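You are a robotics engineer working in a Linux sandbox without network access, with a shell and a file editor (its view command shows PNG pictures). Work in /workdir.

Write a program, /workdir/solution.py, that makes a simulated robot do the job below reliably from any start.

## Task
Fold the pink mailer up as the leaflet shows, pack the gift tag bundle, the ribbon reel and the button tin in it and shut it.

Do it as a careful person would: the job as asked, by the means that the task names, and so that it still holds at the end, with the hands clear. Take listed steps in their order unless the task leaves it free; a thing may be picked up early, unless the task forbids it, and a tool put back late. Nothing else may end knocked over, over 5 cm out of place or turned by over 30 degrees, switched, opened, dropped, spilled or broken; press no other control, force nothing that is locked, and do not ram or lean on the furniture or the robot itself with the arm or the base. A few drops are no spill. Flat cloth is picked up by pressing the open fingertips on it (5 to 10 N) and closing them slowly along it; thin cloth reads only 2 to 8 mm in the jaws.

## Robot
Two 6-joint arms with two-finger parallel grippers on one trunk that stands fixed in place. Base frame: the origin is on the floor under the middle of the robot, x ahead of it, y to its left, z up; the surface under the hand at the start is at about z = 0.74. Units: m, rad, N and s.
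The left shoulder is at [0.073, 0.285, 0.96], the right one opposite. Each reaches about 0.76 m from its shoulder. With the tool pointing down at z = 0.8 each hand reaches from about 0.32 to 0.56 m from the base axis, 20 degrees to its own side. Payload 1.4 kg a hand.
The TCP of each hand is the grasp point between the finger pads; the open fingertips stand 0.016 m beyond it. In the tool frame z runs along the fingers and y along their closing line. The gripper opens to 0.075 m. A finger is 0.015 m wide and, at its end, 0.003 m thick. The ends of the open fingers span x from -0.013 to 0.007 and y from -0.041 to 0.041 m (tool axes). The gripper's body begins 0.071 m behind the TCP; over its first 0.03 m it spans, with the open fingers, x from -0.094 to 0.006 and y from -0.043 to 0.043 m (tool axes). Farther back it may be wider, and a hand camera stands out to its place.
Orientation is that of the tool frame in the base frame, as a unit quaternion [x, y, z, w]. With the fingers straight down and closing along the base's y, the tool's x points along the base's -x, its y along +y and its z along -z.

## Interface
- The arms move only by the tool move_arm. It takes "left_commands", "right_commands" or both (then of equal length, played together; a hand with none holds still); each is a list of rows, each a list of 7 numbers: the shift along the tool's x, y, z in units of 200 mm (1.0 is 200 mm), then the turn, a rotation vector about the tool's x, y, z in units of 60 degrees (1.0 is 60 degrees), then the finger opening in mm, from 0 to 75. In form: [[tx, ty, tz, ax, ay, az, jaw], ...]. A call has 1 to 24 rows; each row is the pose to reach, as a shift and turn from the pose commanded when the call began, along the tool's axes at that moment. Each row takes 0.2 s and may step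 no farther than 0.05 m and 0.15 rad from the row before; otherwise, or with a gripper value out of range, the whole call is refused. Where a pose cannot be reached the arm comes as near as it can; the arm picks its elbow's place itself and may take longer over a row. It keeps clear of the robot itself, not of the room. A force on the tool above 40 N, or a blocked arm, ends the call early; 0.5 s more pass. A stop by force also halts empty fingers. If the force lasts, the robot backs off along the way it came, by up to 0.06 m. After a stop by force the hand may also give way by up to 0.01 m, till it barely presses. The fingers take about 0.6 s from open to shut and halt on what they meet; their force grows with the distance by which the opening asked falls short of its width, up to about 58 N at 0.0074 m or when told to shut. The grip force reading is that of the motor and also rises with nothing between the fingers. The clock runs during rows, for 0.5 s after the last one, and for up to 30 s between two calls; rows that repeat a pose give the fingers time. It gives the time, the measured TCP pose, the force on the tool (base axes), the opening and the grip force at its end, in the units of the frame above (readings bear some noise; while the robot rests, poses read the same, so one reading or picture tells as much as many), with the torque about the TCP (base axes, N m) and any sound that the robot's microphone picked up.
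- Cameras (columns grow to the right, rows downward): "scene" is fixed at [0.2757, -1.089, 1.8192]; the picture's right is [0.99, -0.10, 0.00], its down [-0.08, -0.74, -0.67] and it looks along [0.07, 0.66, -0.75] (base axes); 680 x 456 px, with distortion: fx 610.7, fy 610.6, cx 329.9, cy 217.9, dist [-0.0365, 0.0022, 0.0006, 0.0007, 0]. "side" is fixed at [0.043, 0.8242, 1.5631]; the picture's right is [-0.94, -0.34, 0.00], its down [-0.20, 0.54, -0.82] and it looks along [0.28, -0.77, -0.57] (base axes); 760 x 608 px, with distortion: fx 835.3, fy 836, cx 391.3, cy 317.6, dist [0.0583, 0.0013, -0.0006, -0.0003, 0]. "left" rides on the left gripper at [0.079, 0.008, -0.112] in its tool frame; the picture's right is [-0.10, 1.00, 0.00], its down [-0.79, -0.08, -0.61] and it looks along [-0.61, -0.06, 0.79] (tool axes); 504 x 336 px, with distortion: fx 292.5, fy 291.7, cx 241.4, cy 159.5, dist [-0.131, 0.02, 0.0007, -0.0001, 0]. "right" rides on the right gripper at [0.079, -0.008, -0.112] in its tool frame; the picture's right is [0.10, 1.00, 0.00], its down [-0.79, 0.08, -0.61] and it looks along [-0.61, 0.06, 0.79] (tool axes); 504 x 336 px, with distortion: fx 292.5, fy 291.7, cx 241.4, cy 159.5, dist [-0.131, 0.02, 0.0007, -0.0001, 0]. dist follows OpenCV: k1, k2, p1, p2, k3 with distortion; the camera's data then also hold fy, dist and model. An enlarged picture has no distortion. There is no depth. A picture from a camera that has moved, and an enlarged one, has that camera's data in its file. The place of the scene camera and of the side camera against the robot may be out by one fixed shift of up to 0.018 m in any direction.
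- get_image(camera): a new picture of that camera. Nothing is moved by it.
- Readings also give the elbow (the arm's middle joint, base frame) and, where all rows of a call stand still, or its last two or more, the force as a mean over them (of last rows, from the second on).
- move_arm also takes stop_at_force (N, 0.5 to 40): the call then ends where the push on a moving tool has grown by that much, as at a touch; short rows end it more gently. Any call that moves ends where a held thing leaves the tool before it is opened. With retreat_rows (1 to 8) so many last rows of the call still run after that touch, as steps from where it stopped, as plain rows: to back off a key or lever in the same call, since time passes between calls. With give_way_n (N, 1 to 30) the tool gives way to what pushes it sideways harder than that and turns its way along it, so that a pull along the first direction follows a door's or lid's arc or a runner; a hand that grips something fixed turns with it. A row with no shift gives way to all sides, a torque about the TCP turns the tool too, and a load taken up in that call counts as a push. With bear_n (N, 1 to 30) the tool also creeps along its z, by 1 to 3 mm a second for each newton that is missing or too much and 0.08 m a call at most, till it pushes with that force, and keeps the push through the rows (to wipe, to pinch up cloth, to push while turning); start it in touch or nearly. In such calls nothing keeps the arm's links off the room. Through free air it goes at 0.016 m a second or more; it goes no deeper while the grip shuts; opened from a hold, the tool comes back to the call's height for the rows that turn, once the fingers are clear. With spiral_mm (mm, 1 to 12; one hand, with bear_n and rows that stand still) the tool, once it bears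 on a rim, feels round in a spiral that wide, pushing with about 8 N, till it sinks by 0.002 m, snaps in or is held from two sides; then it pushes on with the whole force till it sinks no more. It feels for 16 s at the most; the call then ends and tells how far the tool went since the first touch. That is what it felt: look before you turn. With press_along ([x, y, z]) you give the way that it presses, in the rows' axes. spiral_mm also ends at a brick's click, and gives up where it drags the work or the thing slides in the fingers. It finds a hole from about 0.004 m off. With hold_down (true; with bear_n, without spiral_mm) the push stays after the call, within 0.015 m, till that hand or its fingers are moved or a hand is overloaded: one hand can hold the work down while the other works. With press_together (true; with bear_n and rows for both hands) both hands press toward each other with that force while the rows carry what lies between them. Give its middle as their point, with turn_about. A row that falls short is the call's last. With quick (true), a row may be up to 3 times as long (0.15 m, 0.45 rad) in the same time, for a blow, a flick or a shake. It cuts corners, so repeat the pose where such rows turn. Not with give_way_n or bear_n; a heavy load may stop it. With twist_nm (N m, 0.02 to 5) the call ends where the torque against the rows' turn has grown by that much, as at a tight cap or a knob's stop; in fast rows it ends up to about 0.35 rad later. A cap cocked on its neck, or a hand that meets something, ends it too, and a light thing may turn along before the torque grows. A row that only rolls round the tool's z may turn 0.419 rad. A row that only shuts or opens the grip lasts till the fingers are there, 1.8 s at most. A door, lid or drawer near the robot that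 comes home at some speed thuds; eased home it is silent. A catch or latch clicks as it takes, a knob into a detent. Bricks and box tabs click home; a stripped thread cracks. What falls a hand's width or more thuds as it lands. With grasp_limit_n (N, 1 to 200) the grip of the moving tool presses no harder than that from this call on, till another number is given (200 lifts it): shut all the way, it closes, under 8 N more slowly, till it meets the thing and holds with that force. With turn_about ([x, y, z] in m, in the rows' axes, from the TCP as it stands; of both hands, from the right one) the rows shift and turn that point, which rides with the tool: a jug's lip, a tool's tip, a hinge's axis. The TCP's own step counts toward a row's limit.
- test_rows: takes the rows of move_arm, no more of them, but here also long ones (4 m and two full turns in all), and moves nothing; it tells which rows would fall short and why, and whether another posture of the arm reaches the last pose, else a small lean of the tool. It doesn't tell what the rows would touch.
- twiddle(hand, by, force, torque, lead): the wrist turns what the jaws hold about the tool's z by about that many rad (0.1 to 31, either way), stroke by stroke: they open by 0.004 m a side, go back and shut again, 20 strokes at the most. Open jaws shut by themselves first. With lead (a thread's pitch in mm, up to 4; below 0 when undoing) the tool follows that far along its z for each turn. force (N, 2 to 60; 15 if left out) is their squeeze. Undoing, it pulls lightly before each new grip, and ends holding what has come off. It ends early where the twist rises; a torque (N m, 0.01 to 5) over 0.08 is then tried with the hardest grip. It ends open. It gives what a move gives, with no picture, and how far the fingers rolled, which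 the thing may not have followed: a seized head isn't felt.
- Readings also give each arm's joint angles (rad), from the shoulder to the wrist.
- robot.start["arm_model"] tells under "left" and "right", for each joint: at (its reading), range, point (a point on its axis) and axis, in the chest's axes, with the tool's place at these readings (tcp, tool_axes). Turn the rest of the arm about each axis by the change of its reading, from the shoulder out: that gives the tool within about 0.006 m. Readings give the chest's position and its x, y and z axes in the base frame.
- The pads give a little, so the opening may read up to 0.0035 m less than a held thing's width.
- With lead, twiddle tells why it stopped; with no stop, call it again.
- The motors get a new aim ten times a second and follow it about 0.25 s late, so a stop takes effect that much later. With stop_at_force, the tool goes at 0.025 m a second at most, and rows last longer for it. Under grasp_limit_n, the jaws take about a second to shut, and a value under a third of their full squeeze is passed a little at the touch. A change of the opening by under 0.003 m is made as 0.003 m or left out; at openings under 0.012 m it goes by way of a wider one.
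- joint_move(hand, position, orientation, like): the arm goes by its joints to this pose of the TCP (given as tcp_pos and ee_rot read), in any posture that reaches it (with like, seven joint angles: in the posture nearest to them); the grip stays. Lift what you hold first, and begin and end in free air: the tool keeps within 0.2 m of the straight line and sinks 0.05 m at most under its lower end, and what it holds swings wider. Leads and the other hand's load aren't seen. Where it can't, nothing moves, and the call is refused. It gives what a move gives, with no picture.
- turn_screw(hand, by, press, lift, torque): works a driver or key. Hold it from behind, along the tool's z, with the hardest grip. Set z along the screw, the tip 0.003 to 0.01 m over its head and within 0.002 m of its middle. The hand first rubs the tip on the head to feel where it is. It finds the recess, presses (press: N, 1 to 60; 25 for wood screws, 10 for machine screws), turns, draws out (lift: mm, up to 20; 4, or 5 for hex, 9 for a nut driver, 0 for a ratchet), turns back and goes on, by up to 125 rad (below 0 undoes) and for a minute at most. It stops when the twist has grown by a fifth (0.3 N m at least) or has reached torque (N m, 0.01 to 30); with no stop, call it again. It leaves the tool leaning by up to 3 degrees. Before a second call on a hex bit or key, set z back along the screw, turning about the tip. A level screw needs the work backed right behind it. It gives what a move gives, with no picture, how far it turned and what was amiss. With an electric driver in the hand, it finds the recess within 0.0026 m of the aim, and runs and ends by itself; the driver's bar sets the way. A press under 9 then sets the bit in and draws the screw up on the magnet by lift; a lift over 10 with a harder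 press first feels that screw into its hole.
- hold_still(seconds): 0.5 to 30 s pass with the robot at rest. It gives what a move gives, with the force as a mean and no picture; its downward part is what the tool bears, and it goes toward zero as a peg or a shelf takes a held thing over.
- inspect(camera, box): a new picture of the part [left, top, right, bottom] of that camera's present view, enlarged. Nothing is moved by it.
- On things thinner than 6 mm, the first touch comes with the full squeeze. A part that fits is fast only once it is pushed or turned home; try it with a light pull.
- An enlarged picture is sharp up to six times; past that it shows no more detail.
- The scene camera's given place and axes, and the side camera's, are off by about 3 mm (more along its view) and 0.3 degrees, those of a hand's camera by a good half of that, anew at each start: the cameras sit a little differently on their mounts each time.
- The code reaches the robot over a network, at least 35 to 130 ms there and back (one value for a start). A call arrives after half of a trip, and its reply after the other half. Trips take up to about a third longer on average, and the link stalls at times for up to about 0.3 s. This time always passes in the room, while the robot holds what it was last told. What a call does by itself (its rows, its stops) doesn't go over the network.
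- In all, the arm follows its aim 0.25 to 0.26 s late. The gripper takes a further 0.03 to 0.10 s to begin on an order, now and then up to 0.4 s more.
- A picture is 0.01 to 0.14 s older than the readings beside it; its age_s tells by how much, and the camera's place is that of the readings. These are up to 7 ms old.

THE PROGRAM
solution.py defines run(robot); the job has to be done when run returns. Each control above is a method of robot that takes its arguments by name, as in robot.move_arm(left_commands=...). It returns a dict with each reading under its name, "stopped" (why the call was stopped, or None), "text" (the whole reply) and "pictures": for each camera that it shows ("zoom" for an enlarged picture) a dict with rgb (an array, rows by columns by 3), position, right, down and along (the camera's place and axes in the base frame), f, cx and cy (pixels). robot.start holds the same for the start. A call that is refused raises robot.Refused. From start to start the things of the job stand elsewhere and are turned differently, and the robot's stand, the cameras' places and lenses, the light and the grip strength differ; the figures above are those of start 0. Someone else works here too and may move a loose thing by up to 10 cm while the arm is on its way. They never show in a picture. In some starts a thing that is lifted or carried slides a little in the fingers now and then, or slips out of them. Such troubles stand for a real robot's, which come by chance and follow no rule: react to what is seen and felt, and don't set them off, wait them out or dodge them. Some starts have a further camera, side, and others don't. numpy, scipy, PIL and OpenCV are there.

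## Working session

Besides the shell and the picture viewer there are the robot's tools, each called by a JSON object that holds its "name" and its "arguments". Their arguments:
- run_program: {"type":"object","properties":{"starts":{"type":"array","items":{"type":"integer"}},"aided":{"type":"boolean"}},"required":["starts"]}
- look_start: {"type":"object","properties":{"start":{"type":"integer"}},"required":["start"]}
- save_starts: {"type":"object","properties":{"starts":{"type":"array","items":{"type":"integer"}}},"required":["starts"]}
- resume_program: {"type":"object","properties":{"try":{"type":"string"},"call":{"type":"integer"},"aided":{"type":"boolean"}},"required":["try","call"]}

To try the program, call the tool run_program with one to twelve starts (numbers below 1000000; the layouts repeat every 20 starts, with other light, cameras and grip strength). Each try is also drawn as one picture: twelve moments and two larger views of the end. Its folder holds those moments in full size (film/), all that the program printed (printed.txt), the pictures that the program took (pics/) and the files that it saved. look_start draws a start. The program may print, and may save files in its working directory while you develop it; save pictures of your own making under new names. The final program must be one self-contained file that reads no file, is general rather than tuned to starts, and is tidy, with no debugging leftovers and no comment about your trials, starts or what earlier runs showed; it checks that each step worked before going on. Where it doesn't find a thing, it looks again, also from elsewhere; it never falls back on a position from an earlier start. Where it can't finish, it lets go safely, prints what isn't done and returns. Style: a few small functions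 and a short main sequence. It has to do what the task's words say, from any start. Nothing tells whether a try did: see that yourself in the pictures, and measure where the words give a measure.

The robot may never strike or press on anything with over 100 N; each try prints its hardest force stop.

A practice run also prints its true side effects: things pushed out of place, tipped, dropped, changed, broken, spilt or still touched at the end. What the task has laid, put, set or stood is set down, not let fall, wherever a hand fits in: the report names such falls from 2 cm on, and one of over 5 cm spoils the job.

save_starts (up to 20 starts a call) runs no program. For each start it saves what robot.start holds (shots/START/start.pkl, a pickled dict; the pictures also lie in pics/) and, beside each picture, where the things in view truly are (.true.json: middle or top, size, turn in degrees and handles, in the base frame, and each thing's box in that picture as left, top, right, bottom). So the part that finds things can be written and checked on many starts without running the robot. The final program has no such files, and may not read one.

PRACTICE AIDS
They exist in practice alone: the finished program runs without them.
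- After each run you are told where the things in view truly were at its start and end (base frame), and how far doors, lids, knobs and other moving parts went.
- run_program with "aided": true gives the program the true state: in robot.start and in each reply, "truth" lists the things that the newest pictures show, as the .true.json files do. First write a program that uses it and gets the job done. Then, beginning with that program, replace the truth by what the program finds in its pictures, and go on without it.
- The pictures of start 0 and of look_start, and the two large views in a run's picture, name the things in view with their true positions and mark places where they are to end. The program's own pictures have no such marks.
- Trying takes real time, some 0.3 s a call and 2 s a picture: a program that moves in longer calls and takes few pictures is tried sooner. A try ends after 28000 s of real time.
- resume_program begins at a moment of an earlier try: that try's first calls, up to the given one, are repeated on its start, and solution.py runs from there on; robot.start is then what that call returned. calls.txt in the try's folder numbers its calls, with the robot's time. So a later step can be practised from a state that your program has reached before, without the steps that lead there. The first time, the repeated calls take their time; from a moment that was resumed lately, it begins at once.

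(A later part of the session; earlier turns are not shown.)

```bash
cd /workdir; ls; ls dev; wc -l dev/*.py
```

```text
ck
dev
pics
runs
shots
solution.py
start0
v
a1.py
a2.py
a3.py
a4.py
a5.py
a6.py
a7.py
a8.py
a9.py
b1.py
b2.py
b3.py
b4.py
b5.py
box.py
cal.py
core.py
dbg.py
e1.py
e10.py
e2.py
e3.py
e4.py
e5.py
e6.py
e7.py
e8.py
e9.py
f1.py
f2.py
f3.py
f4.py
f5.py
f6.py
f7.py
g1.py
g2.py
g3.py
g4.py
g5.py
g6.py
g7.py
g8.py
g9.py
geo.py
job.py
last.py
lib0.py
mk.sh
mont.py
off.py
plot.py
vis.py
vis0.py
    36 dev/a1.py
    29 dev/a2.py
    16 dev/a3.py
    27 dev/a4.py
    10 dev/a5.py
    11 dev/a6.py
    16 dev/a7.py
    13 dev/a8.py
    20 dev/a9.py
     9 dev/b1.py
     6 dev/b2.py
    14 dev/b3.py
    12 dev/b4.py
     6 dev/b5.py
    29 dev/box.py
   111 dev/cal.py
   302 dev/core.py
   105 dev/dbg.py
    21 dev/e1.py
    10 dev/e10.py
    20 dev/e2.py
    20 dev/e3.py
    19 dev/e4.py
    12 dev/e5.py
    22 dev/e6.py
    25 dev/e7.py
    27 dev/e8.py
    13 dev/e9.py
    22 dev/f1.py
    18 dev/f2.py
    22 dev/f3.py
    22 dev/f4.py
    24 dev/f5.py
    27 dev/f6.py
    14 dev/f7.py
    16 dev/g1.py
    40 dev/g2.py
    28 dev/g3.py
    17 dev/g4.py
     5 dev/g5.py
    15 dev/g6.py
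    27 dev/g7.py
    10 dev/g8.py
     8 dev/g9.py
    85 dev/geo.py
   236 dev/job.py
     8 dev/last.py
    79 dev/lib0.py
    14 dev/mont.py
     4 dev/off.py
    14 dev/plot.py
   194 dev/vis.py
    48 dev/vis0.py
  1958 total
```

```bash
cd /workdir/dev; cat core.py box.py
```

```text
import re
import numpy as np
import cv2
import pickle, time
from scipy.optimize import least_squares

np.set_printoptions(suppress=True, linewidth=170, precision=2)
X, Y, Z = np.eye(3)
SIDES = ('left', 'right')


def unit(v):
    v = np.asarray(v, float)
    return v / np.linalg.norm(v)


def expm(v):
    return cv2.Rodrigues(np.asarray(v, float))[0]


def logm(R):
    return cv2.Rodrigues(np.ascontiguousarray(R[:3, :3]))[0].ravel()


def rot(axis, deg):
    return expm(unit(axis) * np.radians(deg))


def pose(p=(0, 0, 0), R=np.eye(3)):
    T = np.eye(4)
    T[:3, :3], T[:3, 3] = R, p
    return T


def inv(T):
    return pose(-T[:3, :3].T @ T[:3, 3], T[:3, :3].T)


def app(T, p):
    return np.asarray(p, float) @ T[:3, :3].T + T[:3, 3]


def about(point, R):
    return pose(point - R @ point, R)


def nudge(x, centre=np.zeros(3)):
    return pose(x[:3]) @ about(centre, expm(x[3:6]))


def blend(A, B, s):
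    return pose(A[:3, 3] + s * (B[:3, 3] - A[:3, 3]), A[:3, :3] @ expm(s * logm(inv(A) @ B)))


def gap(A, B):
    return np.linalg.norm(B[:3, 3] - A[:3, 3]), np.linalg.norm(logm(inv(A) @ B))


def spread(poses, step, turn):
    """Places along a list of poses, counted in poses, that lie at most a step and a turn apart."""
    counts = [max(1, int(np.ceil(max(np.divide(gap(A, B), (step, turn))) - 1e-6))) for A, B in zip(poses, poses[1:])]
    return np.concatenate([i + np.arange(1, n + 1) / n for i, n in enumerate(counts)])


def between(poses, s):
    i = min(int(s), len(poses) - 2)
    return blend(poses[i], poses[i + 1], s - i)


def divide(A, targets, step, turn):
    return [between([A] + targets, s) for s in spread([A] + targets, step, turn)]


def quat_matrix(q):
    q = unit(q)
    return expm(unit(q[:3]) * 2 * np.arccos(np.clip(q[3], -1, 1)))


class Failed(Exception):
    pass


JOINTS = [0, 1, 3, 4, 5, 6]
STIFF = np.array([80., 80, 80, 10, 10, 10])
FLEX = np.array([0, 0.04, 0.06, 0.12, 0.12, 0])
BORNE = np.triu(np.ones((4, 4)))[[0, 0, 1, 2, 3, 3]] * [14.4, 9.6, 4.6, 9.3]
TIP = pose([0, 0, 0.016])
MARGIN = np.array([0.08, 0.08, 0.08, 0.15, 0.1, 0.1])


class Arm:
    load = np.zeros(6)

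    def __init__(self, start, side):
        m = start['arm_model'][side]
        chest = np.array(start['chest position'])
        self.side, self.sign = side, 1 if side == 'left' else -1
        self.zero = np.array(m['at'])[JOINTS]
        self.range = np.array(m['range'])[JOINTS]
        self.points = np.array(m['point'])[JOINTS] + chest
        self.axes = np.array([unit(m['axis'][j]) for j in JOINTS])
        self.home = pose(np.array(m['tcp']) + chest, expm(logm(np.array(m['tool_axes']).T)))
        self.offset, self.seat = np.zeros(6), np.zeros(3)
        self.mount = np.eye(4)
        self.trim = np.zeros((2, 6))
        self.jaw = 1000 * start[side + '_finger_gap']
        self.update(start)
        self.cmd, self.qc = self.read.copy(), self.q.copy()
        self.goal = self.tip()

    def update(self, reply):
        s = self.side
        self.read = pose(reply[s + '_tcp_pos'], quat_matrix(reply[s + '_ee_rot']))
        self.q = np.array(reply[s + '_joint angles'])[JOINTS]
        self.q = (self.q + self.ik(self.read, self.q, limits=False)[0]) / 2
        self.force = np.array(reply[s + '_contact_force'])
        self.width = 1000 * reply[s + '_finger_gap']

    def row(self, T, jaw):
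        D = inv(self.cmd) @ T
        return [float(x) for x in (*D[:3, 3] / 0.2, *logm(D) / np.radians(60), np.clip(jaw, 0, 75))]

    def chain(self, q):
        T, P, A = np.eye(4), [], []
        for p, a, d in zip(self.points, self.axes, q - self.zero):
            P.append(app(T, p))
            A.append(T[:3, :3] @ a)
            T = T @ about(p, expm(a * d))
        return T @ self.home, np.array(P), np.array(A)

    def fk(self, q):
        return self.chain(q)[0]

    def ik(self, T, q, limits=True, tool=np.eye(4), offset=0):
        """Joint angles for a pose; at a joint's end the place is kept and the turn gives."""
        w = np.array([1, 1, 1, .03, .03, .03])
        lo, hi = self.range[:, 0] + MARGIN, self.range[:, 1] - MARGIN
        for _ in range(50):
            C, P, A = self.chain(q + offset)
            C = C @ tool
            e = np.r_[T[:3, 3] - C[:3, 3], logm(T[:3, :3] @ C[:3, :3].T)] * w
            J = np.vstack([np.cross(A, C[:3, 3] - P).T, A.T]) * w[:, None]
            d = np.linalg.solve(J.T @ J + 5e-6 * np.eye(6), J.T @ e)
            if limits:
                J[:, ((q <= lo) & (d < 0)) | ((q >= hi) & (d > 0))] = 0
                d = np.linalg.solve(J.T @ J + 5e-6 * np.eye(6), J.T @ e)
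            if np.abs(d).max() < 2e-4:
                break
            q = q + d * min(1, 0.3 / np.abs(d).max())
            if limits:
                q = np.clip(q, lo, hi)
        return q, (np.linalg.norm(e[:3]), np.linalg.norm(e[3:]) / w[3])

    def weight(self, q):
        """The moment of the arm's own weight on each joint."""
        T, P, A = self.chain(q)
        places = np.array([(P[1] + P[2]) / 2, (P[2] + P[3]) / 2, (P[3] + P[4]) / 2, app(T, [-.044, 0, -.11])])
        d = places - P[:, None]
        return ((A[:, 1:2] * d[..., 0] - A[:, :1] * d[..., 1]) * BORNE).sum(1)

    def bend(self, q):
        return self.offset + FLEX * self.weight(q) / STIFF

    def true(self, q):
        return pose(self.seat) @ self.fk(q + self.bend(q))

    def tip(self, q=None):
        return self.true(self.q if q is None else q) @ TIP

    def solve(self, T, q=None):
        q = self.q if q is None else q
        for _ in range(2):
            q, error = self.ik(pose(-self.seat) @ T, q, tool=TIP, offset=self.bend(q))
        return q, error

    def lag(self, q):
        """How far each joint trails its command, going down and going up; friction grows with the weight borne."""
        width = np.array([0.38, 0.43, 0.4, 1.45, 1.2, 1.05]) + 0.125 * np.abs(self.weight(q)) * [0, 1, 1, 0, 0, 0]
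        return np.radians(np.array([-width, width]) + [0, -0.12, -0.14, 0, 0, 0]) + self.trim

    def plan(self, path, push):
        """Joint commands that carry the fingertip along path despite the joints' friction."""
        out, q, at = [], self.q, self.q.copy()
        for T, F in zip(path, push):
            q, e = self.solve(T, q)
            if e[0] > 0.004 or e[1] > 0.6:
                raise Failed('%s hand cannot reach %s' % (self.side, T[:3, 3]) + ' %s %s' % (np.degrees(q), e))
            s = np.clip((q - at) / np.radians(0.35), -1, 1)
            _, P, A = self.chain(q)
            load = (np.cross(A, T[:3, 3] - self.seat - P) @ F[:3] + A @ F[3:]) / STIFF * 1.12
            lag = self.lag(q)
            at = np.where(np.abs(s) == 1, q, at)
            out.append(q + lag.mean(0) + s * (lag[1] - lag[0]) / 2 + load)
        self.want, self.way, self.load = q, s, F
        return out


class Rig:
    def __init__(self, robot):
        self.robot = robot
        self.arms = [Arm(robot.start, s) for s in SIDES]
        self.reply = robot.start

    def play(self, commands, jaws={}, carry=False, **options):
        """Sends joint commands {arm: [q, ...]} of equal length as rows. False: a touch or a slip ended it early."""
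        arms = list(commands)
        todo = [{a: (a.fk(q[i]), jaws[a][i] if a in jaws else a.jaw) for a, q in commands.items()} for i in range(len(commands[arms[0]]))]
        while todo:
            rows, last = [], {a: a.cmd for a in arms}
            for i, aim in enumerate(todo):
                k = max(int(max(np.divide(gap(last[a], aim[a][0]), (0.049, 0.147)))) + 1 for a in arms)
                if len(rows) + k > 24:
                    break
                rows += [(i, {a: (blend(last[a], aim[a][0], (j + 1) / k), aim[a][1]) for a in arms}) for j in range(k)]
                last = {a: aim[a][0] for a in arms}
            self.reply = self.robot.move_arm(**{a.side + '_commands': [a.row(*r[a]) for _, r in rows] for a in arms}, **options)
            if 'click' in self.reply['text'] or 'thud' in self.reply['text']: print('   HEARD', [(k, v) for k, v in self.reply.items() if k not in ('text', 'truth') and ('sound' in k or 'click' in str(v)[:200])])
            for a in self.arms:
                a.update(self.reply)
            stop = self.reply['stopped'] or next((k for k in self.reply if 'out of reach' in k), None)
            done = min(int(re.search(r'row (\d+)', stop + ' row 99')[1]), len(rows)) if stop else len(rows)
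            for a in arms:
                a.cmd, a.jaw = rows[done - 1][1][a]
                a.qc = commands[a][-1]
            todo = todo[rows[done - 1][0] + 1:]
            if stop:
                print('STOP', stop)
                for a in arms:
                    a.cmd, a.qc = a.read.copy(), a.q.copy()
                if carry or 'left the tool' not in stop:
                    for a in arms:
                        a.goal, a.load = a.tip(), np.zeros(6)
                    if 'stop_at_force' in options or 'left the tool' in stop:
                        return False
                    raise Failed('a move was cut short')
                if not todo:
                    return self.play({a: q[-1:] for a, q in commands.items()}, **options)
        for a in arms:
            a.qc = commands[a][-1]
        return True

    def move(self, paths, step=0.035, turn=0.12, jaw={}, push={}, free=False, wait=0, **options):
        """Carries each arm's fingertip through its poses; jaw is an opening or one per pose, push a force on the work."""
        paths = {a: [a.goal] + (p if isinstance(p, list) else [p]) for a, p in paths.items()}
        places = {a: spread(p, step, turn) for a, p in paths.items()}
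        n = max(map(len, places.values()))
        before, commands, jaws = {a: a.q for a in paths}, {}, {}
        for a, p in paths.items():
            s = np.interp(np.linspace(0, 1, n + 1)[1:], np.linspace(0, 1, len(places[a]) + 1), np.r_[0, places[a]])
            dense = [between(p, x) for x in s]
            loads = [a.load] + (push[a] if isinstance(push.get(a), list) else [push.get(a, np.zeros(6))] * (len(p) - 1))
            loads = np.array([np.r_[F, np.zeros(6 - len(F))] for F in loads])
            commands[a] = a.plan(dense, np.array([np.interp(s, range(len(p)), F) for F in loads.T]).T)
            j = jaw.get(a, a.jaw)
            jaws[a] = list(np.interp(s, range(len(p)), [a.jaw, *j])) if np.ndim(j) else [j] * n
            commands[a] += commands[a][-1:] * wait
            jaws[a] += jaws[a][-1:] * wait
        for a, p in paths.items():
            a.goal = p[-1]
        dense = paths
        ok = self.play(commands, jaws, **options)
        if ok and free:
            for a in dense:
                for j in np.flatnonzero((np.abs(a.way) == 1) & ((a.q - before[a]) * a.way > np.radians(0.3))):
                    k = int(a.way[j] > 0)
                    a.trim[k, j] += 0.15 * np.clip(a.qc[j] - a.q[j] - a.lag(a.q)[k, j], -0.01, 0.01)
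        return ok

    def settle(self, arms, tol=0.0015, tries=3):
        for _ in range(tries):
            off = [a for a in arms if gap(a.tip(), a.goal)[0] > tol]
            if not off:
                return
            commands = {}
            for a in off:
                T, P, A = a.chain(a.q + a.offset)
                p = a.tip()[:3, 3]
                J = np.cross(A, p - a.seat - P).T
                held, lag = a.qc - a.q, a.lag(a.q)
                e = a.solve(a.goal)[0] - a.q
                w = np.where(np.abs(e) > np.radians(0.2), 1, 0.05) * np.array([1, .6, .6, 1.5, 2, 0])
                e = w * np.linalg.solve(J @ (J * w).T + 1e-5 * np.eye(3), a.goal[:3, 3] - p).dot(J)
                s = np.sign(e) * (np.abs(e) > np.radians(0.08))
                lead = np.where(s > 0, np.maximum(lag[1], held), np.minimum(lag[0], held))
                aim = np.where(s != 0, a.q + 0.75 * e + lead, a.q + 0.7 * held)
                commands[a] = [aim - 0.25 * s * np.abs(lead - held), aim]
            self.play(commands)


def project(cam, P):
    V = (np.asarray(P, float) - cam['position']) @ np.array([cam['right'], cam['down'], cam['along']]).T
    x, y = V[..., 0] / V[..., 2], V[..., 1] / V[..., 2]
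    if 'dist' in cam:
        k1, k2, p1, p2, k3 = cam['dist']
        r = x * x + y * y
        g = 1 + k1 * r + k2 * r * r + k3 * r ** 3
        x, y = x * g + 2 * p1 * x * y + p2 * (r + 2 * x * x), y * g + p1 * (r + 2 * y * y) + 2 * p2 * x * y
    return np.stack([cam['f'] * x + cam['cx'], cam.get('fy', cam['f']) * y + cam['cy']], -1)


DOWN = np.diag([-1., 1, -1])
small = nudge
def mirrored(half):
    return half + [(u, -v) for u, v in half[::-1]]


CARD = 0.003
PANELS = {
    'base': (None, (51.3, 0), (-1, 0), mirrored([(-51.3, 93.2), (51.3, 93.2)])),
    'front': ('base', (-51.3, 0), (-1, 0), mirrored([(-94.2, 0), (-95.6, 5.3), (-99.4, 9.1), (-104.7, 10.5), (-104.7, 91), (-51.3, 91)])[:-1]),
    'back': ('base', (51.3, 0), (1, 0), mirrored([(51.3, 91), (104.7, 91)])),
    'lid': ('back', (104.7, 0), (1, 0), mirrored([(104.7, 83), (205, 83)])),
    'flap': ('lid', (204, 0), (1, 0), mirrored([(204, 78), (230, 78), (241, 75), (249, 67), (252, 56)]))}
for tag, s in (('L', 1), ('R', -1)):
    ear = [(102.2, 90), (100.5, 112.7), (86, 138), (57.3, 138), (54.3, 134.3), (54.3, 90)]
    for name, parent, hinge, outline in (
            ('front ear', 'front', 90, [(-u, v) for u, v in ear]),
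            ('back ear', 'back', 90, ear),
            ('outer', 'base', 93.2, [(-53.2, 93.2), (-53.2, 146.3), (53.2, 146.3), (53.2, 93.2)]),
            ('top', 'outer' + tag, 146.3, [(-49, 146.3), (-49, 153.3), (49, 153.3), (49, 146.3)]),
            ('inner', 'top' + tag, 153.3, [(-49, 153.3), (-46, 204.7), (46, 204.7), (49, 153.3)]),
            ('wing', 'lid', 82, [(108.7, 82), (111, 94.3), (119, 105), (133.8, 116.5), (150, 125.8), (183.5, 125.8), (198, 82)])):
        PANELS[name + tag] = (parent, (0, s * hinge), (0, s), [(u, s * v) for u, v in outline])


def frames(angles):
    """Where each panel lies in the mailer's frame for these hinge angles (degrees); the base's own is its tilt off the table."""
    F = {}
    for name, (parent, hinge, out, _) in PANELS.items():
        F[name] = F.get(parent, np.eye(4)) @ about(np.r_[hinge, 1.5] / 1000, rot(np.cross([*out, 0], Z), angles.get(name, 0)))
    return F
```

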